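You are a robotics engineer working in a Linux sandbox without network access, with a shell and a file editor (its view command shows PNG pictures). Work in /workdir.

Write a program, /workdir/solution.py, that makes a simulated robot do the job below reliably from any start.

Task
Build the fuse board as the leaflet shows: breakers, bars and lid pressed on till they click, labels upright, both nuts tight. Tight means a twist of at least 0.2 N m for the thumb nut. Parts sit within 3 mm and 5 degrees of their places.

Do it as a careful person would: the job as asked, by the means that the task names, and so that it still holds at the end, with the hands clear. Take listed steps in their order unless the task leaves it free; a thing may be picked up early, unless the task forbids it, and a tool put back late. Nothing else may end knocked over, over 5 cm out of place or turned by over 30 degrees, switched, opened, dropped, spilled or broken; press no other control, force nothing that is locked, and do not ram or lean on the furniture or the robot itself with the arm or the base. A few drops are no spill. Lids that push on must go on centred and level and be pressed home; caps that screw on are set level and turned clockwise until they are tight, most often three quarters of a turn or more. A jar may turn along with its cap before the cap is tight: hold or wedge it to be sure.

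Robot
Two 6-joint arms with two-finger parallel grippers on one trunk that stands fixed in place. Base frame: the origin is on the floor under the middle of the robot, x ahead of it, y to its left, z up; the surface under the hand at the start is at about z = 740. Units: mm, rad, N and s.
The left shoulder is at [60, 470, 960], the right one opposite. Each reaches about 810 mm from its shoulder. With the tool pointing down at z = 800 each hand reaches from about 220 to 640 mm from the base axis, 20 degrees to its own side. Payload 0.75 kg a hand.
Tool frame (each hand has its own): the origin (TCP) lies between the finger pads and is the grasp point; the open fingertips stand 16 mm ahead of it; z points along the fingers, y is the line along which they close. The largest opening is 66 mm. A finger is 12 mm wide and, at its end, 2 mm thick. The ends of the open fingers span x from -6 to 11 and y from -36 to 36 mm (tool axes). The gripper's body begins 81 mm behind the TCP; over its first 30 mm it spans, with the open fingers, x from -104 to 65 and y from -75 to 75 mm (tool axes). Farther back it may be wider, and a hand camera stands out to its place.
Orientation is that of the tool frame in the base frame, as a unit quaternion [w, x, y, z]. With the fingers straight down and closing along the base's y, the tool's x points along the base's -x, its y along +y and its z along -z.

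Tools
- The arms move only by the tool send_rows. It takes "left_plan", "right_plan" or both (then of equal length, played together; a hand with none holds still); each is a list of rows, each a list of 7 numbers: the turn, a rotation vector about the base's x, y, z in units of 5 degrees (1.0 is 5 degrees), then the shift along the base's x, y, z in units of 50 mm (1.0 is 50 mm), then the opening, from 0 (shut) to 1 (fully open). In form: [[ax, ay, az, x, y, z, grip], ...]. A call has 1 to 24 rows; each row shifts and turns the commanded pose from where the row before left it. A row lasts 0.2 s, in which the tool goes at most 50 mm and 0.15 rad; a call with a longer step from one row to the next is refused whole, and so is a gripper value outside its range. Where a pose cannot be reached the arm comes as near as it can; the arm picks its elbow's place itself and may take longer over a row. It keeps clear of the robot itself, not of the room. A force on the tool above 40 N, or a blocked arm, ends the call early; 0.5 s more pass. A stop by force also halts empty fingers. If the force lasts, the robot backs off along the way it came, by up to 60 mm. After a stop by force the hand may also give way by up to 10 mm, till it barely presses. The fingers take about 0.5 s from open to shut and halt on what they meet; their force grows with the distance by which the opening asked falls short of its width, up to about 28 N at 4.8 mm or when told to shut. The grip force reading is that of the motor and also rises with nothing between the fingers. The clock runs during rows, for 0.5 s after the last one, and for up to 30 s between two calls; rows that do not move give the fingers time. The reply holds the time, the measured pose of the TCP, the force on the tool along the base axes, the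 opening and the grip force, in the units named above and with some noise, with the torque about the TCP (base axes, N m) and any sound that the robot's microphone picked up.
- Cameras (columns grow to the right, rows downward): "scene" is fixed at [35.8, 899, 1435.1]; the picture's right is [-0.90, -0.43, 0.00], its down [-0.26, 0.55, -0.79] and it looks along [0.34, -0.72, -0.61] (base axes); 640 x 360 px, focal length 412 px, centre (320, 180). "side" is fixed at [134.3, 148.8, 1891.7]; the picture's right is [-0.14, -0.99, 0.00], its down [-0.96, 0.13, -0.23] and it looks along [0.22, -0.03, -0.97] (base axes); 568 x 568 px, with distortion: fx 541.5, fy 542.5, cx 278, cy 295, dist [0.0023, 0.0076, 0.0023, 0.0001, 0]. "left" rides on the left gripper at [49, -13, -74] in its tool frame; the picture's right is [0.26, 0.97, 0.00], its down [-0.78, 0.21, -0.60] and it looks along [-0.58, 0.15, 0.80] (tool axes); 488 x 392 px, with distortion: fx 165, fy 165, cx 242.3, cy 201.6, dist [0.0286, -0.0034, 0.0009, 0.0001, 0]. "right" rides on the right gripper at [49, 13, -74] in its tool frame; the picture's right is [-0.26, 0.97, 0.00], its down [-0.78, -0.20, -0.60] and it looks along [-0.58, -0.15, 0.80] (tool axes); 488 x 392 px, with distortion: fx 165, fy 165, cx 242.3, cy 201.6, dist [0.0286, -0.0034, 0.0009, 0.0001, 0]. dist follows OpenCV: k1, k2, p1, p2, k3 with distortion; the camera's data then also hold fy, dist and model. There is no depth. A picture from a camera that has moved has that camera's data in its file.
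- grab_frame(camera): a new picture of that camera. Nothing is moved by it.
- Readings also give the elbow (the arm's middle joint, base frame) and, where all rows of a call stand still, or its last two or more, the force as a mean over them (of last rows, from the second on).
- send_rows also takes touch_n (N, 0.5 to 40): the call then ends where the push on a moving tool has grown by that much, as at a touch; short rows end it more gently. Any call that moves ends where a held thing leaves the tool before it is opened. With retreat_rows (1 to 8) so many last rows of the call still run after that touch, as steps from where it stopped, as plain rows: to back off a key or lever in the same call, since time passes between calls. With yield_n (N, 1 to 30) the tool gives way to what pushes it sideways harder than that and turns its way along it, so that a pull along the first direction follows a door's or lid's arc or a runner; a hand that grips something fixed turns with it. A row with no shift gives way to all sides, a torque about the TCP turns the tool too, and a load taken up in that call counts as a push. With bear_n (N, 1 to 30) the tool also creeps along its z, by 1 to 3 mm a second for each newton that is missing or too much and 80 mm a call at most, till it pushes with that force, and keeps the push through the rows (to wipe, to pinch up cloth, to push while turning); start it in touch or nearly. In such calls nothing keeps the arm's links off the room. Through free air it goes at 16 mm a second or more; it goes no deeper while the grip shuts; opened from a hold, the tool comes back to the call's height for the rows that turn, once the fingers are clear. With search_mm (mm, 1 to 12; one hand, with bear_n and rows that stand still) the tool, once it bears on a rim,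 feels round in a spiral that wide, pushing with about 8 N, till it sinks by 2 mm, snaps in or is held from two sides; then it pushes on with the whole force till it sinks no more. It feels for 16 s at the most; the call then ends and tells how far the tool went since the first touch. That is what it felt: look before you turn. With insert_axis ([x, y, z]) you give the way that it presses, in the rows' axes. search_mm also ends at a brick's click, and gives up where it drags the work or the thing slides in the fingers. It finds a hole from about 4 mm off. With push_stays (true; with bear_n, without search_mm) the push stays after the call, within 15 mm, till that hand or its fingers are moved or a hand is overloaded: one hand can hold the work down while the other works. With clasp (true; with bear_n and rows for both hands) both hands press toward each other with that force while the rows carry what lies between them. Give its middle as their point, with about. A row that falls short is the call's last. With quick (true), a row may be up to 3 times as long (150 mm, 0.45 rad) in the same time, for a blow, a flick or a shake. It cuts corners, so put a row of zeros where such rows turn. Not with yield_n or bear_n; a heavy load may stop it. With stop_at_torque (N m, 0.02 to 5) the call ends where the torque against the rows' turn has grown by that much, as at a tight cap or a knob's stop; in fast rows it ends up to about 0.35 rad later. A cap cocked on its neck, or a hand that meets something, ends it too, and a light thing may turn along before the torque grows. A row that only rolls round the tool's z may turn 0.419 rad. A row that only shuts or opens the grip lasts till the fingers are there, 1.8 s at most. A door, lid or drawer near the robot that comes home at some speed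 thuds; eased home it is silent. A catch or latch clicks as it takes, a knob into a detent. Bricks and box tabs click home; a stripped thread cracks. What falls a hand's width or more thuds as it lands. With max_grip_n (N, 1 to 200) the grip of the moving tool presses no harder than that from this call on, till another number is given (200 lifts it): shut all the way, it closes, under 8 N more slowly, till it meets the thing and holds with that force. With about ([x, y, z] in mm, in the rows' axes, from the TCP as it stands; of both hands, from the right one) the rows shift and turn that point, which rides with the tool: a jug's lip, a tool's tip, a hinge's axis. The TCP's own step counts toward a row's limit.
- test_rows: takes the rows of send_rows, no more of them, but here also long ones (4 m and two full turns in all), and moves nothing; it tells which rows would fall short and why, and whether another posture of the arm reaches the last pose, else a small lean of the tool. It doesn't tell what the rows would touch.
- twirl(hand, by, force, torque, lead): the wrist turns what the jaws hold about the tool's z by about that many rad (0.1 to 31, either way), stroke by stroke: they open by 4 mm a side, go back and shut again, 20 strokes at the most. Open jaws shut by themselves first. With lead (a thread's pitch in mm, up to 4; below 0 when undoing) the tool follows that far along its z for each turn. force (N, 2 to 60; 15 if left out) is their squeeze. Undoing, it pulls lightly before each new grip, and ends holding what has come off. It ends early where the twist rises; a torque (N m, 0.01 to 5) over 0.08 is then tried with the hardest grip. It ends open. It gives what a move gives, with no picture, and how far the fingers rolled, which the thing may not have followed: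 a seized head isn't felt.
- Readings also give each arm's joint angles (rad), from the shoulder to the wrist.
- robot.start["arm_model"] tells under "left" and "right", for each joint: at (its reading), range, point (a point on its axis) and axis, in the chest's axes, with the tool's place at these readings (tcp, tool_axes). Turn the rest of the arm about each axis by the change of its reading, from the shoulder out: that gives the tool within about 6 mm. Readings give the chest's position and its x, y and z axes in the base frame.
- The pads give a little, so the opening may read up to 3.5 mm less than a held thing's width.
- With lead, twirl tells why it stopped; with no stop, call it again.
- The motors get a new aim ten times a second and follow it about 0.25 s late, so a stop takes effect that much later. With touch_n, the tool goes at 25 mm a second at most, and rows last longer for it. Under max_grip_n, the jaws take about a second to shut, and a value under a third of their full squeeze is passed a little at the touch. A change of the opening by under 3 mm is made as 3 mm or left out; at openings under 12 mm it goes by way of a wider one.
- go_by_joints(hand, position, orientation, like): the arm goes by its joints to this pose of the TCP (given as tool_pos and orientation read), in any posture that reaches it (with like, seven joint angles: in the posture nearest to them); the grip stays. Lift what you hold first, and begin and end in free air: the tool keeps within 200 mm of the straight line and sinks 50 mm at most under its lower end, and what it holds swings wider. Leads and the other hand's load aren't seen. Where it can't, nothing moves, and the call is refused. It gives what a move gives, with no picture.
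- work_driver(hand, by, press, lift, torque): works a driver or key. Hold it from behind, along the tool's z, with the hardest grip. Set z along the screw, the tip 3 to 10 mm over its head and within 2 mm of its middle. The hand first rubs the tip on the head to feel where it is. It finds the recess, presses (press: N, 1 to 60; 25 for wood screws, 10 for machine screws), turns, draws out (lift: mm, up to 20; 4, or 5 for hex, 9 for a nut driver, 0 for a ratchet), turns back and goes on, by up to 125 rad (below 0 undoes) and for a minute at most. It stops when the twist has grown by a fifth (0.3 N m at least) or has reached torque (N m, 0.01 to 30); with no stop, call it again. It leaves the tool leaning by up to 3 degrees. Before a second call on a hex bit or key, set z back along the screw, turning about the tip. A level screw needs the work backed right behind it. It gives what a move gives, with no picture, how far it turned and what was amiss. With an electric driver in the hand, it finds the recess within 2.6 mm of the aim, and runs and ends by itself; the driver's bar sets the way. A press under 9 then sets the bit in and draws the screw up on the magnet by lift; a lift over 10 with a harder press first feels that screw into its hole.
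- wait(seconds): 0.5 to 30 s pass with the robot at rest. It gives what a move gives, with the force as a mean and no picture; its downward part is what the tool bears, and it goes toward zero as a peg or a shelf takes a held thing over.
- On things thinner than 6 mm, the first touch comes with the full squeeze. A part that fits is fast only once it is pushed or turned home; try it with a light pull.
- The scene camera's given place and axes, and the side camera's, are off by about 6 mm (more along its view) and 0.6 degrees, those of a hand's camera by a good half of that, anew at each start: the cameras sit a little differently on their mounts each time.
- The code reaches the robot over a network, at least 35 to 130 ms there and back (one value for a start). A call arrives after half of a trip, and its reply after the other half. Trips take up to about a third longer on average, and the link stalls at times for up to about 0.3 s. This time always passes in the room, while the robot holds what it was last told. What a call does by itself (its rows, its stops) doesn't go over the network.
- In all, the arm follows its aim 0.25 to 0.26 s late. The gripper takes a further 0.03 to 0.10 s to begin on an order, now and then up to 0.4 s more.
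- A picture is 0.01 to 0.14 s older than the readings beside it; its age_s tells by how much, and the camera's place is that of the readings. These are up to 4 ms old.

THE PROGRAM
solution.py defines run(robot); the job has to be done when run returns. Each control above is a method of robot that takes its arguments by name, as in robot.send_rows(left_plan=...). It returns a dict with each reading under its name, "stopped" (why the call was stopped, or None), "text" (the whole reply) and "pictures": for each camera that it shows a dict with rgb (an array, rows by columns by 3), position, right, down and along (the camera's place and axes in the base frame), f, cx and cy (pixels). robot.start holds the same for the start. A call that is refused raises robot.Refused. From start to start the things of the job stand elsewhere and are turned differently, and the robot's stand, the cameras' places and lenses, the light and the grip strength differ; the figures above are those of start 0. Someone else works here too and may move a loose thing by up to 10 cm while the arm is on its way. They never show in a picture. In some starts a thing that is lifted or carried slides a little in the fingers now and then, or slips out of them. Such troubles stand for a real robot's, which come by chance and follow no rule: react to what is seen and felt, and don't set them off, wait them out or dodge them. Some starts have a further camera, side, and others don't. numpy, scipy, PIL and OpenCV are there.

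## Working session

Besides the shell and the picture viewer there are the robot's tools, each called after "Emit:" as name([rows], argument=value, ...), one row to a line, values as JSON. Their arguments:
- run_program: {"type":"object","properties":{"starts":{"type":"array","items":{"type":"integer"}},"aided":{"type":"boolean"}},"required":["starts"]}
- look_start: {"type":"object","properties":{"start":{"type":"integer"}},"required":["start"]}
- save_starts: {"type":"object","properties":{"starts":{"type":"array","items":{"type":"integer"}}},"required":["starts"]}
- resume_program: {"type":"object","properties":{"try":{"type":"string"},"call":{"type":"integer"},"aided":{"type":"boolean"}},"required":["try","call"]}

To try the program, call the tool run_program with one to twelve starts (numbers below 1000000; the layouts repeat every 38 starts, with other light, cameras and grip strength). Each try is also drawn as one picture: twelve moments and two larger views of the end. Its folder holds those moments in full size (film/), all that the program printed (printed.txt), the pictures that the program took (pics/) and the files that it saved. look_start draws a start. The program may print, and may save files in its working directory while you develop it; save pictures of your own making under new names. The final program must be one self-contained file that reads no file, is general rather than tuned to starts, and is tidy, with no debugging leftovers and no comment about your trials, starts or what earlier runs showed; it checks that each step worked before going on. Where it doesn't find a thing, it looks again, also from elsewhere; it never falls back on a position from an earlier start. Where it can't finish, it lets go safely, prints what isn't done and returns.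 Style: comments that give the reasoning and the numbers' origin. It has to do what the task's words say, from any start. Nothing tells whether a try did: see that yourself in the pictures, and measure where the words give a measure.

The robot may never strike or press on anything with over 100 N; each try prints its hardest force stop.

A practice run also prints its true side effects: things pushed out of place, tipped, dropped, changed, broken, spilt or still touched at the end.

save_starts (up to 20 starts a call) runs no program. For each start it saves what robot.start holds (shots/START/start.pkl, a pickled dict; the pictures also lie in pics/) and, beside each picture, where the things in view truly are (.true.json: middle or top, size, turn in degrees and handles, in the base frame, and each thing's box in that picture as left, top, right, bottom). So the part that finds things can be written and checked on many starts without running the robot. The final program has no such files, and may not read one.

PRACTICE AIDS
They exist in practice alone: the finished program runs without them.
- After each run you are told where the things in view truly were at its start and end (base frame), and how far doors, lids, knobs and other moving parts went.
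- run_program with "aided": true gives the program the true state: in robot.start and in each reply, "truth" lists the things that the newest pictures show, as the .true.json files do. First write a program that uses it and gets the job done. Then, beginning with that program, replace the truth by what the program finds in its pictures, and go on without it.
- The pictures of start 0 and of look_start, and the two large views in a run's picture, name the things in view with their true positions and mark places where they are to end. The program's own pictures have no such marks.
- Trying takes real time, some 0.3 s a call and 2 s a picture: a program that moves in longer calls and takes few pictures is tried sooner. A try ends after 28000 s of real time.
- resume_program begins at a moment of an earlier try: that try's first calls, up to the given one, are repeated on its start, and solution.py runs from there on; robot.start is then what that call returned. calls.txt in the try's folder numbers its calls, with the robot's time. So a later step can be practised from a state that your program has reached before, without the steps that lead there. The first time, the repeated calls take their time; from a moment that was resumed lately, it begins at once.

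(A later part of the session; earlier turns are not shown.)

```bash
cd /workdir; cat src/30_sight.py src/35_belief.py
```

```text
# ---------------------------------------------------------------- pictures

class Frame:
    """A pose that is fixed to a parent's, or to the housing's if it has none."""

    def __init__(self, local=None, parent=None):
        self.local, self.parent = local, parent

    @property
    def T(self):
        return self.local if self.parent is None else self.parent.T @ self.local

    @property
    def mean(self):
        """All that a correction changes."""
        return self.local

    @mean.setter
    def mean(self, value):
        self.local = value

    def correct(self, step):
        self.local = nudged(self.local, step)

    def twists(self):
        """How each number of a correction moves this frame: the shift at the origin and the turn, by columns."""
        axes = np.eye(3) if self.parent is None else self.parent.T[:3, :3]
        return np.block([[axes, np.cross(self.T[:3, 3], axes.T).T], [np.zeros((3, 3)), axes]])


class Thing(Frame):
    """A frame with a shape. It is plain if that shape is exact, so that edges which pass behind it are of use."""

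    def __init__(self, kind, local=None, parent=None, plain=True):
        super().__init__(local, parent)
        self.kind, self.shape, self.plain = kind, SHAPES[kind], plain

    @property
    def middle(self):
        return place(self.T, self.shape.middle)


def camera_pose(picture):
    """Where a picture's camera is said to be in the base frame, with x to the right, y down and z along."""
    axes = np.array([picture['right'], picture['down'], picture['along']], float).T
    return pose(Rotation.from_matrix(axes).as_matrix(), picture['position'])


class View:
    """One picture, with the frame of its camera and the things that only this picture shows: the fingers."""

    def __init__(self, picture, camera, gain, riders=()):
        self.raw = np.asarray(picture['rgb'], np.uint8)
        self.height, self.width = self.raw.shape[:2]
        self.camera, self.riders = camera, list(riders)
        self.f = np.array([picture['f'], picture.get('fy', picture['f'])], float)
        self.centre = np.array([picture['cx'], picture['cy']], float)
        self.dist = np.array(picture.get('dist', np.zeros(5)), float)
        self.balance(gain)

    @property
    def T(self):
        return self.camera.T

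    def balance(self, gain):
        self.gain = np.asarray(gain, np.float32)
        self.image = cv2.GaussianBlur(self.raw * self.gain, (0, 0), 0.6)

    def freeze(self):
        """Pins the camera and its riders where they are now, so that the picture stays of use later."""
        self.camera = Frame(self.T)
        self.riders = [Thing(rider.kind, rider.T, plain=False) for rider in self.riders]

    def pixels(self, points):
        """Pixels of points in the camera's frame; those far out of view stay out of it."""
        xy = points[..., :2] / np.maximum(points[..., 2:], 1e-3)
        x, y = xy[..., 0], xy[..., 1]
        k1, k2, p1, p2, k3 = self.dist.tolist()
        xx, yy = np.minimum(x * x, 4.5), np.minimum(y * y, 4.5)
        r2 = np.minimum(xx + yy, 4.5)
        radial = 1 + r2 * (k1 + r2 * (k2 + r2 * k3))
        skew = 2 * np.clip(x * y, -2.25, 2.25)
        (fx, fy), (cx, cy) = self.f.tolist(), self.centre.tolist()
        return np.stack([(x * radial + p1 * skew + p2 * (r2 + 2 * xx)) * fx + cx,
                         (y * radial + p2 * skew + p1 * (r2 + 2 * yy)) * fy + cy], -1)

    def project(self, points):
        return self.pixels(place(inv(self.T), points))

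    def slopes(self, pixels):
        """The rays through pixels, as x / z and y / z."""
        K = np.array([[self.f[0], 0, self.centre[0]], [0, self.f[1], self.centre[1]], [0, 0, 1]])
        return cv2.undistortPoints(np.asarray(pixels, float).reshape(-1, 1, 2), K, self.dist)[:, 0]

    def shows(self, pixels, margin=3):
        u, v = pixels[..., 0], pixels[..., 1]
        return (u >= margin) & (v >= margin) & (u <= self.width - 1 - margin) & (v <= self.height - 1 - margin)

    def read(self, pixels, image=None):
        """Interpolated values at an array (rows, columns, 2) of pixels."""
        return cv2.remap(self.image if image is None else image, pixels.astype(np.float32), None,
                         cv2.INTER_LINEAR, borderMode=cv2.BORDER_REPLICATE)

    def cast_of(self, things):
        """(thing, pose in the camera's frame) for the riders and for those things whose place is known."""
        back = inv(self.T)
        return [(thing, back @ thing.T) for thing in [*things, *self.riders] if thing.local is not None]

    def render(self, things, stride):
        """Pixels of a grid, and the depth, colour and shaded tone that the things should have there."""
        grid = np.stack(np.meshgrid(np.arange(0, self.width, stride), np.arange(0, self.height, stride)), -1)
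        depth, _, colour, normal = trace(self.cast_of(things), self.slopes(grid))
        shape = grid.shape[:2]
        return grid, depth.reshape(shape), colour.reshape(shape), self.tones(colour, normal).reshape(*shape, 3)

    def tones(self, colour, normal):
        """Light comes from above: an upright face has about 0.55 of the brightness of a level one."""
        return RGB[colour] * (0.55 + 0.45 * np.clip(normal @ self.T[2, :3], -0.3, 1))[..., None]


def trace(cast, slopes):
    """Depth, index in the cast (-1 for none), colour and normal of what each ray meets first."""
    slopes = slopes.astype(np.float32)
    rays = np.c_[slopes, np.ones(len(slopes), np.float32)]
    depth = np.full(len(rays), np.inf, np.float32)
    who, colour = np.full(len(rays), -1), np.zeros(len(rays), int)
    normal = np.zeros((len(rays), 3), np.float32)
    for index, (thing, T) in enumerate(cast):
        shape = thing.shape
        corners = place(T, shape.boxes)
        flat = corners[..., :2] / np.maximum(corners[..., 2:], 0.1)
        low, high = flat.min(1), flat.max(1)
        ahead = corners[..., 2] > 0.1
        # A piece that reaches behind the camera may show anywhere, one wholly behind it nowhere.
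        low[~ahead.all(1)], high[~ahead.all(1)] = -9, 9
        low[~ahead.any(1)], high[~ahead.any(1)] = 9, -9
        near = np.flatnonzero(((slopes > low.min(0)) & (slopes < high.max(0))).all(1))
        x, y = slopes[near, :1], slopes[near, 1:]
        ray, piece = np.nonzero((x > low[:, 0]) & (x < high[:, 0]) & (y > low[:, 1]) & (y < high[:, 1]))
        ray = near[ray]
        normals = shape.planes[..., :3] @ T[:3, :3].T.astype(np.float32)
        offsets = normals @ T[:3, 3].astype(np.float32) - shape.planes[..., 3]
        for group, faces in ((shape.count[piece] <= 6, 6), (shape.count[piece] > 6, MOST_FACES)):
            r, p = ray[group], piece[group]
            if not len(r):
                continue
            rate = np.einsum('kfi,ki->kf', normals[p, :faces], rays[r])
            reach = offsets[p, :faces] / np.where(np.abs(rate) < 1e-9, 1e-9, rate)
            entry = np.where(rate < 0, reach, -np.inf)
            face, enter = entry.argmax(1), entry.max(1)
            hits = np.flatnonzero((enter < np.where(rate >= 0, reach, np.inf).min(1)) & (enter > 0)
                                  & (enter < depth[r]))
            hits = hits[np.argsort(-enter[hits])]       # the nearest hit is written last
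            r, p = r[hits], p[hits]
            depth[r], who[r], colour[r], normal[r] = enter[hits], index, shape.colour[p], normals[p, face[hits]]
    return depth, who, colour, normal


class Edges:
    """The points on the edges of the sought things that a view should show, and the step in colour at each."""

    def __init__(self, view, things, sought):
        self.view = view
        cast = view.cast_of(things)
        self.cast = [thing for thing, _ in cast]
        found = [(np.zeros(0, int), np.zeros(0, int), np.zeros((0, 3)), np.zeros((0, 3)), np.zeros(0))]
        for index, (thing, T) in enumerate(cast):
            if thing not in sought:
                continue
            shape = thing.shape
            points, eye = place(T, shape.points), inv(T)[:3, 3] - shape.points
            front1, front2 = dot(shape.n1, eye) > 0, dot(shape.n2, eye) > 0
            along = shape.along @ T[:3, :3].T
            run = (along[:, :2] - points[:, :2] * along[:, 2:] / np.maximum(points[:, 2:], 1))
            span = norm(run, axis=1) * shape.lengths * view.f[0] / np.maximum(points[:, 2], 1)
            # Points closer than 2.5 px tell the same, so they are thinned, evenly by the golden ratio.
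            spaced = np.arange(len(span)) * 0.618034 % 1 < span / 2.5
            keep = np.flatnonzero(np.where(shape.smooth, front1 != front2, front1 | front2 | shape.hollow)
                                  & spaced & (points[:, 2] > 8) & view.shows(view.pixels(points)))
            found.append((np.full(len(keep), index), keep, points[keep], along[keep], span[keep]))
        who, sample, points, along, span = (np.concatenate(column) for column in zip(*found))
        slopes = points[:, :2] / points[:, 2:]
        across = unit(along[:, :2] - slopes * along[:, 2:])[:, ::-1] * (-1, 1)
        aside = across * 1.0 / view.f[0]
        depth, met, colour, normal = (a.reshape(3, len(who), *a.shape[1:]) for a in
                                      trace(cast, np.vstack([slopes, slopes - aside, slopes + aside])))
        tones = view.tones(colour[1:], normal[1:])
        step = tones[1] - tones[0]
        plain = np.array([t.plain for t in self.cast] + [True])[met[1:]]
        hidden = np.minimum(depth[1], depth[2]) < points[:, 2] * 0.85
        crease = (dot(normal[1], normal[2]) < 0.8) | (np.abs(np.minimum(depth[1], 9e3) - depth[2]) > 6)
        # What lies behind all known things may have any colour, but is at least brighter than a black one.
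        sure = (norm(step, axis=1) > 28) & ((met[1:] >= 0).all(0) | (colour[1:] == COLOUR['black']).any(0))
        sure &= (colour[1:] != COLOUR['mirror']).all(0)
        keep = ((depth[0] > points[:, 2] - 0.6) & ((met[1] == who) | (met[2] == who)) & (sure | crease)
                & (plain | (met[1:] == who)).all(0) & ~hidden)
        self.who, self.sample = who[keep], sample[keep]
        self.expected = np.where(sure[:, None], unit(step), 0)[keep]
        self.sure = sure[keep]
        same = colour[1] == colour[2]
        self.trust = (np.where(same, np.where(sure, 0.5, 0.2), 1.0) * np.where(sure | same, 1, 0.4))[keep]
        self.local, self.heading = np.zeros((2, len(self.who), 3))
        for index in np.unique(self.who):
            mine, shape = self.who == index, self.cast[index].shape
            self.local[mine], self.heading[mine] = shape.points[self.sample[mine]], shape.along[self.sample[mine]]

    def now(self):
        """The points and their edges' directions in the camera's frame, at the present poses."""
        back = inv(self.view.T)
        T = np.array([back @ thing.T for thing in self.cast])[self.who]
        return (np.einsum('kij,kj->ki', T[:, :3, :3], self.local) + T[:, :3, 3],
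                np.einsum('kij,kj->ki', T[:, :3, :3], self.heading))

    def aim(self):
        """Where the points should show, and the directions along and across their edges there."""
        points, along = self.now()
        start = self.view.pixels(points)
        tangent = unit(self.view.pixels(points + along * 0.2) - start)
        self.across = tangent[:, ::-1] * (-1, 1)
        return points, start, tangent

    def match(self, spread):
        """Looks across each edge, about spread px far, for the strongest near step of the right colour."""
        view = self.view
        _, start, tangent = self.aim()
        self.target, self.weight = start, np.zeros(len(start))
        if not len(start):
            return
        spread = np.broadcast_to(spread, len(start))[:, None]
        reach = np.ceil(1.3 * spread.max())
        offsets = np.arange(-reach - 1, reach + 1.1, 0.5)
        line = start[:, None] + offsets[:, None] * self.across[:, None]
        profile = sum(view.read(line + tangent[:, None] * k) for k in (-1.2, 0, 1.2)) / 3
        change = profile[:, 2:] - profile[:, :-2]
        size = np.sqrt(dot(change, change))
        towards = dot(change, self.expected[:, None])
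        strength = np.where(self.sure[:, None], towards * np.clip(towards / (size + 1e-6), 0, 1) ** 2, size)
        # Steps count relative to the brightness, so that a dark edge can stand beside a bright one.
        level = np.sqrt(profile[:, 1:-1] @ np.full(3, 1 / 3) + 20) / 11
        middle, offsets = strength[:, 1:-1], offsets[2:-2]
        peak = ((middle >= strength[:, :-2]) & (middle > strength[:, 2:]) & view.shows(line[:, 2:-2], 1)
                & (np.abs(offsets) <= 1.4 * spread))
        merit = np.sqrt(np.clip(middle / level[:, 1:-1], 0, 30)) * np.exp(-0.5 * (offsets / spread) ** 2)
        best = np.where(peak, merit, 0).argmax(1)
        k = np.arange(len(best))
        left, top, right = strength[k, best], strength[k, best + 1], strength[k, best + 2]
        shift = offsets[best] + 0.25 * np.clip((left - right) / np.minimum(left - 2 * top + right, -1e-6), -1, 1)
        self.target = start + shift[:, None] * self.across
        # Grain makes steps of up to about 3 grey levels a pixel; from 10 on an edge is beyond doubt.
        self.weight = self.trust * peak[k, best] * np.clip((top / level[k, best + 1] - 3) / 7, 0, 1)

    def errors(self):
        """Each point's distance in px from its match, and how a twist of its thing changes that."""
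        points, T = self.now()[0], self.view.T
        pull = self.across * self.view.f
        pull = np.c_[pull, -dot(pull, points[:, :2]) / points[:, 2]] / points[:, 2:] @ T[:3, :3].T
        return (dot(self.view.pixels(points) - self.target, self.across),
                np.c_[pull, np.cross(place(T, points), pull)])

    def agreement(self, thing):
        """How much edge of a thing should show, and how much of it is found within about a pixel."""
        if not len(self.who) or thing not in self.cast:
            return np.zeros(2)
        mine = self.who == self.cast.index(thing)
        return np.array([self.trust[mine].sum(),
                         self.weight[mine] @ np.exp(-0.5 * (self.errors()[0][mine] / 0.8) ** 2)])

    def contrast(self, moves, blur):
        """For each move of all points in the camera's frame: how well their steps show in the blurred picture."""
        view, points = self.view, self.aim()[0]
        some = np.flatnonzero(self.sure)
        some = some[::len(some) // 260 + 1]
        soft = cv2.GaussianBlur(view.image, (0, 0), blur)
        pixels, aside = view.pixels(place(moves, points[some]).astype(np.float32)), self.across[some] * blur
        change = view.read(pixels + aside, soft) - view.read(pixels - aside, soft)
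        towards = dot(change, self.expected[some])
        clear = np.tanh(towards / 50) * (towards ** 2 / (dot(change, change) + 1))
        return (clear * view.shows(pixels)) @ self.trust[some] / max(self.trust[some].sum(), 1e-6)


# ---------------------------------------------------------------- what is known, and how well

class Belief:
    """A Kalman filter over the corrections of frames. The frames hold the means; this holds their covariance."""

    def __init__(self):
        self.slots, self.P, self.moved = {}, np.zeros((0, 0)), np.zeros(0)

    def admit(self, frame, spread):
        """Takes a frame in, or forgets all that was known of it, and leaves it uncertain by spread."""
        if frame not in self.slots:
            self.slots[frame] = slice(len(self.P), len(self.P) + len(spread))
            self.P, self.moved = np.pad(self.P, (0, len(spread))), np.pad(self.moved, (0, len(spread)))
        slot = self.slots[frame]
        self.P[slot], self.P[:, slot] = 0, 0
        self.loosen(frame, spread)

    def loosen(self, frame, spread):
        slot = self.slots[frame]
        self.P[slot, slot] += np.diag(np.square(spread))

    def fade(self, frame, kept, spread):
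        """Keeps only a share of what is known of each of a frame's numbers; the rest is drawn anew."""
        slot = self.slots[frame]
        self.P[slot] *= kept[:, None]
        self.P[:, slot] *= kept
        self.loosen(frame, spread * np.sqrt(1 - kept ** 2))

    def memory(self):
        return self.P.copy(), {frame: frame.mean for frame in self.slots}

    def recall(self, memory):
        self.P, self.moved[:] = memory[0].copy(), 0
        for frame, mean in memory[1].items():
            frame.mean = mean

    def twists(self, frame):
        """How each unknown moves a frame, through its own pose or those of its parents."""
        J = np.zeros((6, len(self.P)))
        while frame is not None:
            if frame in self.slots:
                J[:, self.slots[frame]] = frame.twists()
            frame = frame.parent
        return J

    def doubt(self, frame, other, point):
        """The standard deviation in mm of a point on one frame, seen from another."""
        J = self.twists(frame) - self.twists(other)
        J = J[:3] + np.cross(J[3:].T, point).T
        return np.sqrt(np.trace(J @ self.P @ J.T))

    def apply(self, step):
        for frame, slot in self.slots.items():
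            if frame.local is not None:
                frame.correct(step[slot])
        self.moved += step

    def lead(self, frame, other, T):
        """Starts the next fit with frame at pose T relative to other, by the likeliest corrections."""
        for _ in range(3):
            J, p = self.twists(frame) - self.twists(other), frame.T[:3, 3]
            J[:3] += np.cross(J[3:].T, p).T
            slack = np.diag(spreads(0.3, 0.1) ** 2)
            self.apply(self.P @ J.T @ np.linalg.solve(J @ self.P @ J.T + slack, gap(frame.T, other.T @ T)))

    def seek(self, view, things, sought, step, tries=1500):
        """A coarse search for things that move as one, over all the poses that their doubt allows."""
        edges, frame = Edges(view, things, sought), sought[0]
        if edges.sure.sum() < 25:
            return 0
        J, back = self.twists(frame) - self.twists(view.camera), inv(view.T)
        J[:3] += np.cross(J[3:].T, view.T[:3, 3]).T
        J = np.kron(np.eye(2), back[:3, :3]) @ J
        root = np.linalg.cholesky(J @ self.P @ J.T + 1e-10 * np.eye(6))
        leaders, width = np.zeros((1, 6)), np.median(self.widths(edges, 60))
        for k in range(6):
            parents = leaders[np.arange(tries // 3 if k else tries) % len(leaders)]
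            draws = np.vstack([leaders, parents + step * dice.normal(size=parents.shape)])
            moves = pose(rot(draws @ root[3:].T), draws @ root[:3].T)
            marks = edges.contrast(moves, np.clip(width * step / 5, 1.2, 7)) - 0.003 * dot(draws, draws)
            leaders, step = draws[np.argsort(-marks)[:24 >> k // 2]], step * (0.55 if k else 0.35)
        self.lead(frame, view.camera, moves[marks.argmax()] @ back @ frame.T)
        return marks.max()

    def fit(self, views, things, sought, widest=10.0, rounds=3):
        """Corrects all frames till the edges of the sought things lie on those in the views. Returns the edges."""
        eye, H = np.eye(len(self.P)), np.zeros_like(self.P)
        for k in range(rounds):
            if k in (0, rounds - 1):
                edges = [Edges(view, things, sought) for view in views]
            # The search is as wide as a point's place is in doubt, and narrows to 1.7 px in the last round.
            widths = [1.7 * (self.widths(e, widest) / 1.7) ** (1 - k / (rounds - 1)) for e in edges]
            for e, width in zip(edges, widths):
                e.match(width)
            for _ in range(3):
                H, b = np.zeros_like(self.P), np.zeros(len(self.P))
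                for e, width in zip(edges, widths):
                    self.gather(e, width, H, b)
                self.apply(np.linalg.solve(eye + self.P @ H, self.P @ (b + H @ self.moved)) - self.moved)
        self.P = np.linalg.solve(eye + self.P @ H, self.P)
        self.P = (self.P + self.P.T) / 2
        self.moved[:] = 0
        return edges

    def widths(self, edges, widest):
        edges.target = edges.aim()[1]
        J, camera = edges.errors()[1], self.twists(edges.view.camera)
        variance = np.zeros(len(J))
        for index in np.unique(edges.who):
            D, mine = self.twists(edges.cast[index]) - camera, edges.who == index
            variance[mine] = dot(J[mine] @ (D @ self.P @ D.T), J[mine])
        return np.clip(2 * np.sqrt(variance + 0.6), 1.7, widest)

    def gather(self, edges, width, H, b):
        """Adds one picture's share to the normal equations, thing by thing."""
        (error, J), camera = edges.errors(), self.twists(edges.view.camera)
        # Neighbouring points err alike, so each counts as if good to 0.7 px; far matches count ever less.
        weight = edges.weight / 0.7 ** 2 / (1 + (error / (0.5 * width)) ** 2) ** 2
        for index in np.unique(edges.who):
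            thing, mine = edges.cast[index], edges.who == index
            D = self.twists(thing) - camera
            info, push = J[mine].T @ (J[mine] * weight[mine, None]), -J[mine].T @ (weight * error)[mine]
            # Light and the shapes' faults bias a thing's edges as a whole, by about 0.15 mm.
            bias = np.diag([0.15] * 3 + [0.15 / thing.shape.radius] * 3)
            bias[:3, 3:] = np.cross(thing.middle, bias[3:, 3:]).T
            damp = np.linalg.inv(np.eye(6) + info @ bias @ bias.T)
            H += D.T @ (damp @ info) @ D
            b += D.T @ (damp @ push)
```

```bash
cd /workdir; cat src/45_scene.py src/47_find.py
```

```text
# ---------------------------------------------------------------- the scene

def first_gain(picture):
    """A guess at the gains that take out a camera's colour cast: the palest things in view are white."""
    pixels = np.asarray(picture['rgb'], float)[::3, ::3].reshape(-1, 3)
    pale = pixels.min(1)
    return RGB[COLOUR['white']] / np.median(pixels[pale >= np.percentile(pale, 96)], 0)


class Hand:
    """What is known of one hand: its pose, the place of its camera, its opening and what it holds."""

    def __init__(self, name, scene):
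        self.name, s = name, 1 if name == 'right' else -1
        self.tool = Tool(s, scene.base)
        axes = [(-.256 * s, .9667, 0), (-.776, -.2055 * s, -.5964), (-.5765, -.1527 * s, .8027)]
        self.drawn_mount = pose(Rotation.from_matrix(np.transpose(axes)).as_matrix(), (48.8, 13 * s, -74.5))
        self.mount = Frame(self.drawn_mount, self.tool)
        self.opening, self.held, self.gain, self.pictures, self.seen_at = OPEN, None, None, 0, np.zeros(6)
        # The joints read 1 to 3 degrees off; the camera sits some 3 mm and 0.3 degrees off its drawn place.
        scene.belief.admit(self.tool, np.repeat([2 * DEG, WANDER], 6))
        scene.belief.admit(self.mount, spreads((3, 2, 4), 0.35))

    def fingers(self):
        """Both blades, then the coarser parts of the gripper, which only serve to mask what they hide."""
        sides = [(side, pose(p=Y * side * self.opening / 2)) for side in (1, -1)]
        return ([Thing(('blade', side), T, self.tool, plain=False) for side, T in sides]
                + [Thing(('knuckle', side), T, self.tool, plain=False) for side, T in sides]
                + [Thing('palm', np.eye(4), self.tool, plain=False)])


class Part(Thing):
    """A part of the board. Its pose is None while it isn't found."""

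    def __init__(self, kind):
        super().__init__(kind)
        self.seat, self.last, self.way_round = None, None, 0.0

    def lose(self):
        self.last, self.local, self.way_round = self.last if self.local is None else self.middle, None, 0.0


class Scene:
    """All things in the mat's frame, whose origin lies under the middle of the housing."""

    def __init__(self):
        self.belief, self.bench = Belief(), Frame(np.eye(4))
        # The housing stands within the left arm's reach, on a level table whose top is at z = 740.
        self.base = Frame(pose(p=(-560, -90, -748)))
        self.belief.admit(self.base, spreads((45, 65, 3), (0.1, 0.1, 0.5)))
        self.mat, self.table, self.housing = (Thing(k, np.eye(4), self.bench) for k in ('mat', 'table', 'housing'))
        self.belief.admit(self.housing, spreads((1, 1, 0.1), (0.02, 0.02, 0.2)))
        self.fixed, self.parts = [self.mat, self.table, self.housing], [Part(kind) for kind, _ in SEATS]
        # The leaflet stands behind the housing. It is only kept clear of, as is the robot's own trunk.
        self.hazards = [Thing('leaflet', pose(p=(165, -25, 0)), self.bench), Thing('trunk', np.eye(4), self.base)]
        self.hands = {name: Hand(name, self) for name in ('left', 'right')}

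    @property
    def things(self):
        return self.fixed + [part for part in self.parts if part.local is not None]

    @property
    def loose(self):
        return [part for part in self.parts if part.local is not None and part.parent is self.bench]

    @property
    def built(self):
        return self.fixed + [part for part in self.parts if part.seat is not None]

    def share(self, edges):
        """How much of the fixed things' edges was found; where little of them shows, it counts as a half."""
        shown, matched = sum(edges.agreement(thing) for thing in self.fixed)
        return (matched + 40) / (shown + 80)

    def distrust(self, hand):
        self.belief.loosen(hand.tool, np.repeat([0.7 * DEG, 0], 6))
        self.belief.loosen(hand.mount, spreads(0.5, 0.1))
        self.belief.loosen(self.base, spreads((4, 4, 1), (0.03, 0.03, 0.2)))

    def register(self, view):
        """Finds the mat and the housing in a picture whose camera is still much in doubt. Tells how well."""
        belief, found = self.belief, []
        before = belief.memory()
        for attempt in range(12):
            belief.recall(before)
            # The cover passes for the housing in a blurred picture, so the search starts from several places.
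            if attempt:
                belief.apply(dice.multivariate_normal(belief.moved, belief.P, check_valid='ignore'))
            for step in (0.8, 0.25):
                belief.seek(view, self.things, self.fixed, step)
            found.append((self.share(belief.fit([view], self.things, self.fixed, 4)[0]), belief.memory()))
            if found[-1][0] > 0.56:
                break
        share, after = max(found, key=lambda entry: entry[0])
        belief.recall(after if share > 0.42 else before)
        return share

    def see(self, hand, picture, sought=None):
        """Corrects the hand and all things that its picture shows. Returns the edges that were sought."""
        belief, tool = self.belief, hand.tool
        tool.q = tool.solve(camera_pose(picture) @ inv(hand.drawn_mount))
        kept = 0.9 * np.exp(-norm(tool.q - hand.seen_at) / 0.5)
        belief.fade(tool, np.repeat([1, kept], 6), WANDER)
        tool.wander, hand.seen_at = tool.wander * kept, tool.q
        view = View(picture, hand.mount, first_gain(picture) if hand.gain is None else hand.gain, hand.fingers())
        sought = list(self.things if sought is None else sought)
        if hand.pictures == 0:
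            belief.seek(view, [], view.riders[:2], 1.2)
            belief.fit([view], [], view.riders[:2], 3)
        if hand.pictures < 4 and hand.held is None:
            sought += view.riders[:2]
        if belief.doubt(hand.mount, self.bench, place(view.T, Z * 200)) > 6:
            self.register(view)
        before = belief.memory()
        edges = belief.fit([view], self.things, sought)[0]
        if self.share(edges) < 0.3:
            # The mat and the housing aren't where they should be: what is known of this arm may be wrong.
            after, share = belief.memory(), self.share(edges)
            belief.recall(before)
            self.distrust(hand)
            if self.register(view) > share + 0.15:
                edges = belief.fit([view], self.things, sought)[0]
            else:
                belief.recall(after)
        if hand.pictures < 4:
            hand.gain = self.true_gain(view)
            view.balance(hand.gain)
        if hand.pictures < 2:
            # The first pictures are taken from afar, where a wrong edge is easily matched.
            self.distrust(hand)
        hand.pictures += 1
        return edges

    def true_gain(self, view):
        """The gains that give the mat its known colour, averaged with those of the pictures before."""
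        grid, _, colour, tones = view.render(self.things, 8)
        mat = colour == COLOUR['mat']
        if mat.sum() < 100:
            return view.gain
        return np.sqrt(view.gain * np.median(tones[mat] / (view.read(grid, view.raw)[mat] + 0.5), 0))


# ---------------------------------------------------------------- finding the parts

# How far a paint's hue strays, as a share of its brightness. Metals mirror their surroundings.
STRAY = np.array([{'mat': .02, 'smoke': .03, 'wood': .04, 'white': .03, 'grey': .03, 'steel': .04, 'brass': .09,
                   'copper': .09}.get(name, .06) for name in PAINT], np.float32)
# The least and most brightness of a face that looks up and of one that doesn't, as shares of its paint's.
SHADES = np.log([[{'brass': (.4, 1.7), 'copper': (.55, 1.5), 'mat': (.55, 1.2), 'smoke': (.8, 1.15),
                   'black': (.4, 1.7)}.get(name, (.68, 1.3)) for name in PAINT],
                 [{'brass': (.3, 1.3), 'smoke': (.65, 1.05), 'black': (.25, 1.2)}.get(name, (.3, .95))
                  for name in PAINT]]).astype(np.float32)
# The ways in which a part can rest on the flat, as turns from upright.
UPRIGHT, ON_SIDE, ON_BACK = [np.eye(3)], [rot(X * np.pi / 2), rot(X * -np.pi / 2)], [rot(X * np.pi)]
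ON_END = [rot(Y * np.pi / 2), rot(Y * -np.pi / 2)]
RESTS = {'grommet': UPRIGHT + ON_END[:1], 'neutral': UPRIGHT + ON_END[:1], 'earth': UPRIGHT + ON_END[:1],
         'sleeve': UPRIGHT + ON_SIDE[:1], 'nut': UPRIGHT, 'cover': UPRIGHT, 'lid': UPRIGHT,
         'comb': UPRIGHT + ON_END[1:] + [rot(Y * 54 * DEG)], **{kind: UPRIGHT + ON_SIDE for kind in MODULES}}
# And those that a part only comes to by a fall.
MISHAPS = {'grommet': ON_SIDE[:1], 'neutral': ON_SIDE[:1] + ON_BACK, 'earth': ON_SIDE[:1] + ON_BACK, 'sleeve': [],
           'nut': ON_SIDE[:1], 'cover': [], 'lid': ON_END[:1], 'comb': ON_BACK, **{kind: ON_END for kind in MODULES}}
# The paint by which each kind is first picked out.
TELLTALE = {'grommet': 'black', 'neutral': 'blue', 'earth': 'green', 'sleeve': 'black', 'nut': 'brass',
            'comb': 'copper', 'cover': 'white', 'lid': 'smoke', **{k: sort[1] for k, sort in MODULES.items()}}
# Poses that look much like a part's true one: a module turned about, the comb off by a tooth, the lid off along.
HALF_TURN = pose(rot(Z * np.pi))
LOOK_ALIKES = {'comb': [pose(p=Y * y) for y in (-18, 18)], 'lid': [pose(p=Y * y) for y in (-10, 10)],
               **{kind: [HALF_TURN] for kind in MODULES if kind != 'blank'}}
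# The large and plain come first, so that a small part isn't seen in a piece or a shadow of another.
TIERS = (['cover'], ['main', 'trip', 'orange', 'blue', 'green'], ['blank'], ['comb', 'neutral', 'earth'], ['nut'],
         ['grommet', 'sleeve'], ['lid'])


class Relief:
    """The height of the table and of what is fixed on it, on a grid of 2 mm."""

    def __init__(self, things):
        self.corner = np.array([TABLE[0][0], TABLE[1][0]]) - 40
        self.map = np.full((320, 650), MAT[2][0], np.float32)
        pieces = [place(thing.T, corners) for thing in things
                  for corners, solid in zip(thing.shape.corners, thing.shape.solid) if solid]
        for corners in sorted(pieces, key=lambda corners: corners[:, 2].max()):
            outline = cv2.convexHull(((corners[:, :2] - self.corner)[:, ::-1] * 8).astype(np.int32))
            cv2.fillConvexPoly(self.map, outline, corners[:, 2].max(), cv2.LINE_4, 4)

    def under(self, points):
        cells = np.clip((points[..., :2] - self.corner) / 2 + 0.5, 0, np.array(self.map.shape) - 1).astype(int)
        return self.map[cells[..., 0], cells[..., 1]]

    def level(self, shape, poses):
        return np.ptp(self.under(place(poses, shape.skin)), axis=-1) < 1

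    def settle(self, shape, rests, poses):
        """Poses let down till the shape touches. On level ground it also falls into the nearest way of resting."""
        ups = np.array(rests)[:, 2]
        up = np.einsum('kij,kj->ki', poses[:, :3, :3], ups[(poses[:, 2, :3] @ ups.T).argmax(1)])
        turn = unit(np.cross(up, Z)) * (np.arccos(np.clip(up[:, 2], -1, 1)) * self.level(shape, poses))[:, None]
        poses = nudged(poses @ pose(p=shape.middle), np.c_[0 * turn, turn]) @ pose(p=-shape.middle)
        points = place(poses, shape.skin)
        return shifted(poses, Z * (self.under(points) - points[..., 2]).max(-1)[:, None])


def pixel_worth(depth):
    """A close view tells more than a far one, but far less than its many pixels would have it."""
    return np.minimum(depth / 250, 1) ** 1.5


class Evidence:
    """For every second pixel of a view: the log likelihood of each paint, on a face that looks up or not."""

    def __init__(self, view):
        self.view, self.layers = view, {}
        grid = np.stack(np.meshgrid(np.arange(0, view.width, 2), np.arange(0, view.height, 2)), -1)
        self.columns, self.slopes = grid.shape[1], view.slopes(grid)
        self.pixels = view.image[::2, ::2].reshape(-1, 3)
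        self.burnt = (view.raw[::2, ::2].max(2) > 245).ravel()
        self.likely = np.stack([self.likelihood(paint, k) for k, paint in enumerate(RGB)], 1)
        # What lies beyond the known things may have any colour, and so may a nut's side, which mirrors the ground.
        self.likely[:, [COLOUR['none'], COLOUR['mirror']]] = -1
        self.bare = self.likely[:, COLOUR['smoke']].copy()
        # The lid lets half of the light through.
        self.over_wood = self.likelihood(RGB[COLOUR['smoke']] + (RGB[COLOUR['wood']] - RGB[COLOUR['mat']]) / 2,
                                         COLOUR['smoke'])

    def likelihood(self, paint, k):
        along, bright = self.pixels @ unit(paint), norm(self.pixels, axis=1)
        stray = (STRAY[k] + 0.1 * self.burnt).astype(np.float32)
        hue = (bright ** 2 - along ** 2) / (2.5 + stray * bright) ** 2
        shade = np.log((along + 1) / norm(paint))
        low, high = SHADES[:, k, :1], SHADES[:, k, 1:]
        beyond = (np.maximum(low - shade, 0) + np.maximum(shade - high, 0)) / 0.15
        # A paint that strays further claims each colour less. A few pixels fit nothing: glints, print, edges.
        return np.log(np.exp(-0.5 * (hue + beyond ** 2)) * (0.04 / stray) + 0.04)

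    def layer(self, thing, T):
        """The pixels that a thing covers at a pose in the camera's frame, with its depth and paint at each."""
        depth, who, colour, normal = trace([(thing, T)], self.slopes)
        hit = np.flatnonzero(who == 0)
        return hit, depth[hit], colour[hit] + len(RGB) * (normal[hit] @ self.view.T[2, :3] < 0.7)

    def explain(self, things):
        """Notes the depth of the known things and how well their paints fit, pixel by pixel."""
        count = len(self.slopes)
        self.depth, paint = np.full(count, np.inf, np.float32), np.zeros(count, int)
        for thing, T in self.view.cast_of(things):
            if thing not in self.layers or np.abs(self.layers[thing][0] - T).max() > 0.002:
                self.layers[thing] = T, *self.layer(thing, T)
            _, hit, depth, paints = self.layers[thing]
            nearer = depth < self.depth[hit]
            self.depth[hit[nearer]], paint[hit[nearer]] = depth[nearer], paints[nearer]
            if thing.kind == 'table':
                self.likely[:, COLOUR['smoke']] = np.where(paint == COLOUR['wood'], self.over_wood, self.bare)
        self.fits = self.likely.reshape(-1, count)[paint, np.arange(count)]

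    def judge(self, thing):
        """How much better the picture is explained with a part than without, and the area that it shows; then
        both for its telltale paint alone."""
        hit, depth, paints = self.layer(thing, inv(self.view.T) @ thing.T)
        worth = 4 * pixel_worth(depth) * (depth < self.depth[hit] + 1)
        better = worth * (self.likely.reshape(-1, len(self.fits))[paints, hit] - self.fits[hit])
        telling = paints % len(RGB) == COLOUR[TELLTALE[thing.kind]]
        return better.sum(), worth.sum(), better @ telling, worth @ telling

    def weigh(self, shape, poses):
        """The same for a shape at many poses, roughly: from the spots on its faces."""
        T = (inv(self.view.T) @ poses).astype(np.float32)
        gain, shown = np.zeros((2, len(T)))
        middle = place(T, shape.middle)
        reach = shape.radius * self.view.f[0] / np.maximum(middle[:, 2], 1)
        some = np.flatnonzero((middle[:, 2] > 10) & self.view.shows(self.view.pixels(middle), -1.5 * reach))
        T, turns = T[some], T[some, :3, :3].swapaxes(1, 2)
        spots = shape.spots.astype(np.float32) @ turns + T[:, None, :3, 3]
        slant = -dot(shape.facing.astype(np.float32) @ turns, spots)
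        which, spot = np.nonzero((slant > 0) & (spots[..., 2] > 10))
        spots, slant = spots[which, spot], slant[which, spot]
        pixels = self.view.pixels(spots)
        inside = self.view.shows(pixels, 1.5)
        u, v = (pixels / 2 + 0.5).astype(int).T * inside
        index = v * self.columns + u
        area = (shape.areas[spot] * slant * self.view.f[0] ** 2 / spots[:, 2] ** 3
                * (inside & (spots[:, 2] < self.depth[index] + 3)))
        aside = (poses[some, 2, :3] @ shape.facing.T)[which, spot] < 0.7
        better = self.likely[aside.astype(int), shape.tints[spot], index] - self.fits[index]
        worth = area * pixel_worth(spots[:, 2])
        gain[some], shown[some] = np.bincount(which, worth * better, len(T)), np.bincount(which, worth, len(T))
        return gain, shown

    def seeds(self, colour, count):
        """Rays through pixels that this paint fits better than the known things do, and where they meet those."""
        better = self.likely[:, COLOUR[colour]].max(0) - self.fits
        better = cv2.erode(better.reshape(-1, self.columns), np.ones((2, 2))).ravel()
        some = np.flatnonzero((better > 1) & np.isfinite(self.depth) & (self.depth > 95))
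        some = dice.permutation(some)[:count]
        rays = np.c_[self.slopes[some], np.ones(len(some))] @ self.view.T[:3, :3].T
        return rays, self.view.T[2, 3] + rays[:, 2] * self.depth[some]


class Search:
    """Seeks parts in some views by their paint, among the things that are known."""

    def __init__(self, scene, evidence, fallen=False):
        self.scene, self.evidence, self.relief = scene, evidence, Relief(scene.built)
        self.rests = {kind: RESTS[kind] + MISHAPS[kind] * fallen for kind in RESTS}

    def explain(self, things):
        for e in self.evidence:
            e.explain(things)

    def weigh(self, kind, poses):
        return sum(np.array(e.weigh(SHAPES[kind], poses)) for e in self.evidence)

    def judge(self, thing):
        return sum(np.array(e.judge(thing)) for e in self.evidence)

    def trials(self, kind, count):
        """Resting poses that put a spot of the kind's telltale paint on a pixel of that paint."""
        shape, poses = SHAPES[kind], [np.zeros((0, 4, 4))]
        marks = shape.spots[shape.tints == COLOUR[TELLTALE[kind]]]
        for e in self.evidence:
            rays, grounds = e.seeds(TELLTALE[kind], count)
            if not len(rays):
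                continue
            rays, grounds = (np.repeat(a, min(count // len(a), 30), 0) for a in (rays, grounds))
            R = spin(2, dice.uniform(0, 7, len(rays))) @ dice.choice(self.rests[kind], len(rays))
            T = pose(R, Z * (np.clip(grounds, -8, 80) - (R @ shape.hull.T)[:, 2].min(1))[:, None])
            mark, eye = place(T, dice.choice(marks, len(rays))[:, None])[:, 0], e.view.T[:3, 3]
            poses.append(shifted(T, eye + rays * ((mark[:, 2] - eye[2]) / rays[:, 2])[:, None] - mark))
        poses = np.vstack(poses)
        x, y, _ = place(poses, shape.middle).T
        return poses[(x > TABLE[0][0] - 10) & (x < 170) & (y > TABLE[1][0]) & (y < TABLE[1][1])]

    def polish(self, kind, poses):
        """The resting pose near the given ones that explains the pictures best."""
        shape, rests = SHAPES[kind], self.rests[kind]
        centre, back = pose(p=shape.middle), pose(p=-shape.middle)

        def settle(middles):
            return self.relief.settle(shape, rests, middles @ back) @ centre

        def score(middles):
            # Of two poses that fit alike, the one that tips less is the likelier.
            gain, shown = self.weigh(kind, middles @ back)
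            return gain - 0.15 * shown * np.arccos(np.clip(middles[:, 2, :3] @ np.array(rests)[:, 2].T, -1, 1)).min(1)

        tip, step = min(10, 300 / shape.radius), 3 + shape.radius / 15
        middles = climb(score, settle(poses @ centre), spreads((step, step, 0), (tip, tip, 14)), 3, 10, 14, settle)
        return climb(score, middles[:30], spreads((2.5, 2.5, 0), (tip, tip, 5)), 4, 5, 20, settle)[0] @ back

    def offers(self, kind, places):
        """Poses for a part of this kind at so many likely places."""
        shape, found = SHAPES[kind], []
        poses = self.trials(kind, 2000 // (len(self.evidence) + 1) + 400)
        if len(poses):
            poses = poses[np.argsort(-self.weigh(kind, poses)[0])]
        for _ in range(places):
            if not len(poses):
                break
            near = norm(place(poses - poses[0], shape.middle), axis=1) < max(0.55 * shape.radius, 24)
            # Each way of resting is tried by itself, or the first to fit well would crowd out a better one.
            rest = (poses[:, 2, :3] @ np.array(self.rests[kind])[:, 2].T).argmax(1)
            found += [Thing(kind, self.polish(kind, poses[near & (rest == k)][:40])) for k in np.unique(rest[near])]
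            poses = poses[~near]
        return found

    def mark(self, thing):
        """How good a find is, or zero if it is none. A clean fit counts for more than a wide one."""
        gain, shown, telling, painted = self.judge(thing)
        if gain < max(0.5 * shown, 100) or telling < 0.3 * painted or self.overlaps(thing.shape, thing.T):
            return 0
        return gain * np.sqrt(gain / shown)

    def overlaps(self, shape, T):
        """Whether a shape at T would reach deep into another thing."""
        core = place(T, shape.middle + 0.6 * (shape.spots - shape.middle))
        return any((thing.shape.outside(place(inv(thing.T), core)) < 0).mean() > 0.15 for thing in self.scene.things)

    def take(self, part, T, least):
        """Puts a part at a pose found by its paint and makes that exact by its edges, if those are there."""
        belief, level = self.scene.belief, self.relief.level(part.shape, T)
        part.local, part.parent = T, self.scene.bench
        for _ in range(3):
            belief.admit(part, spreads((3, 3, 0.3), (0.5, 0.5, 5)) if level else spreads(3, 8))
            edges = belief.fit([e.view for e in self.evidence], self.scene.things, [part], 8, 4)
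            # The edges also fit where the part is taken for its look-alike; the paint tells them apart.
            poses = [part.T] + [part.T @ slip for slip in LOOK_ALIKES.get(part.kind, [])]
            gains = [self.judge(Thing(part.kind, T))[0] for T in poses]
            if not np.argmax(gains):
                break
            part.local = poses[np.argmax(gains)]
        belief.loosen(part, spreads((1, 1, 0.4), (1, 1, 2)) * (1 if level else 2))
        shown, matched = sum(e.agreement(part) for e in edges)
        if matched < (2 * least - 0.7 if part.kind == 'lid' else least) * (shown + 5):
            part.local = None
        else: SHARES.append((part.kind, round(matched / (shown + 5), 2)))
        return part.local is not None

    def find(self, parts):
        """Places those of the lost parts that the pictures show."""
        # A true find mostly shows over 0.6 of its edges, a false one under 0.5. Less is put up with at last.
        for kinds, least in itertools.product(TIERS, (0.6, 0.52, 0.4)):
            waiting = [part for part in parts if part.kind in kinds and part.local is None]
            if not waiting:
                continue
            self.explain(self.scene.things)
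            offers = []
            for kind in sorted({part.kind for part in waiting}):
                offers += self.offers(kind, 1 + sum(TELLTALE[part.kind] == TELLTALE[kind] for part in waiting))
            for mark, offer in sorted(((self.mark(o), o) for o in offers), key=lambda entry: -entry[0]):
                part = next((part for part in waiting if part.kind == offer.kind and part.local is None), None)
                if part and mark and self.mark(offer) > 0.5 * mark and self.take(part, offer.T, least):
                    self.explain(self.scene.things)
SHARES = []
```

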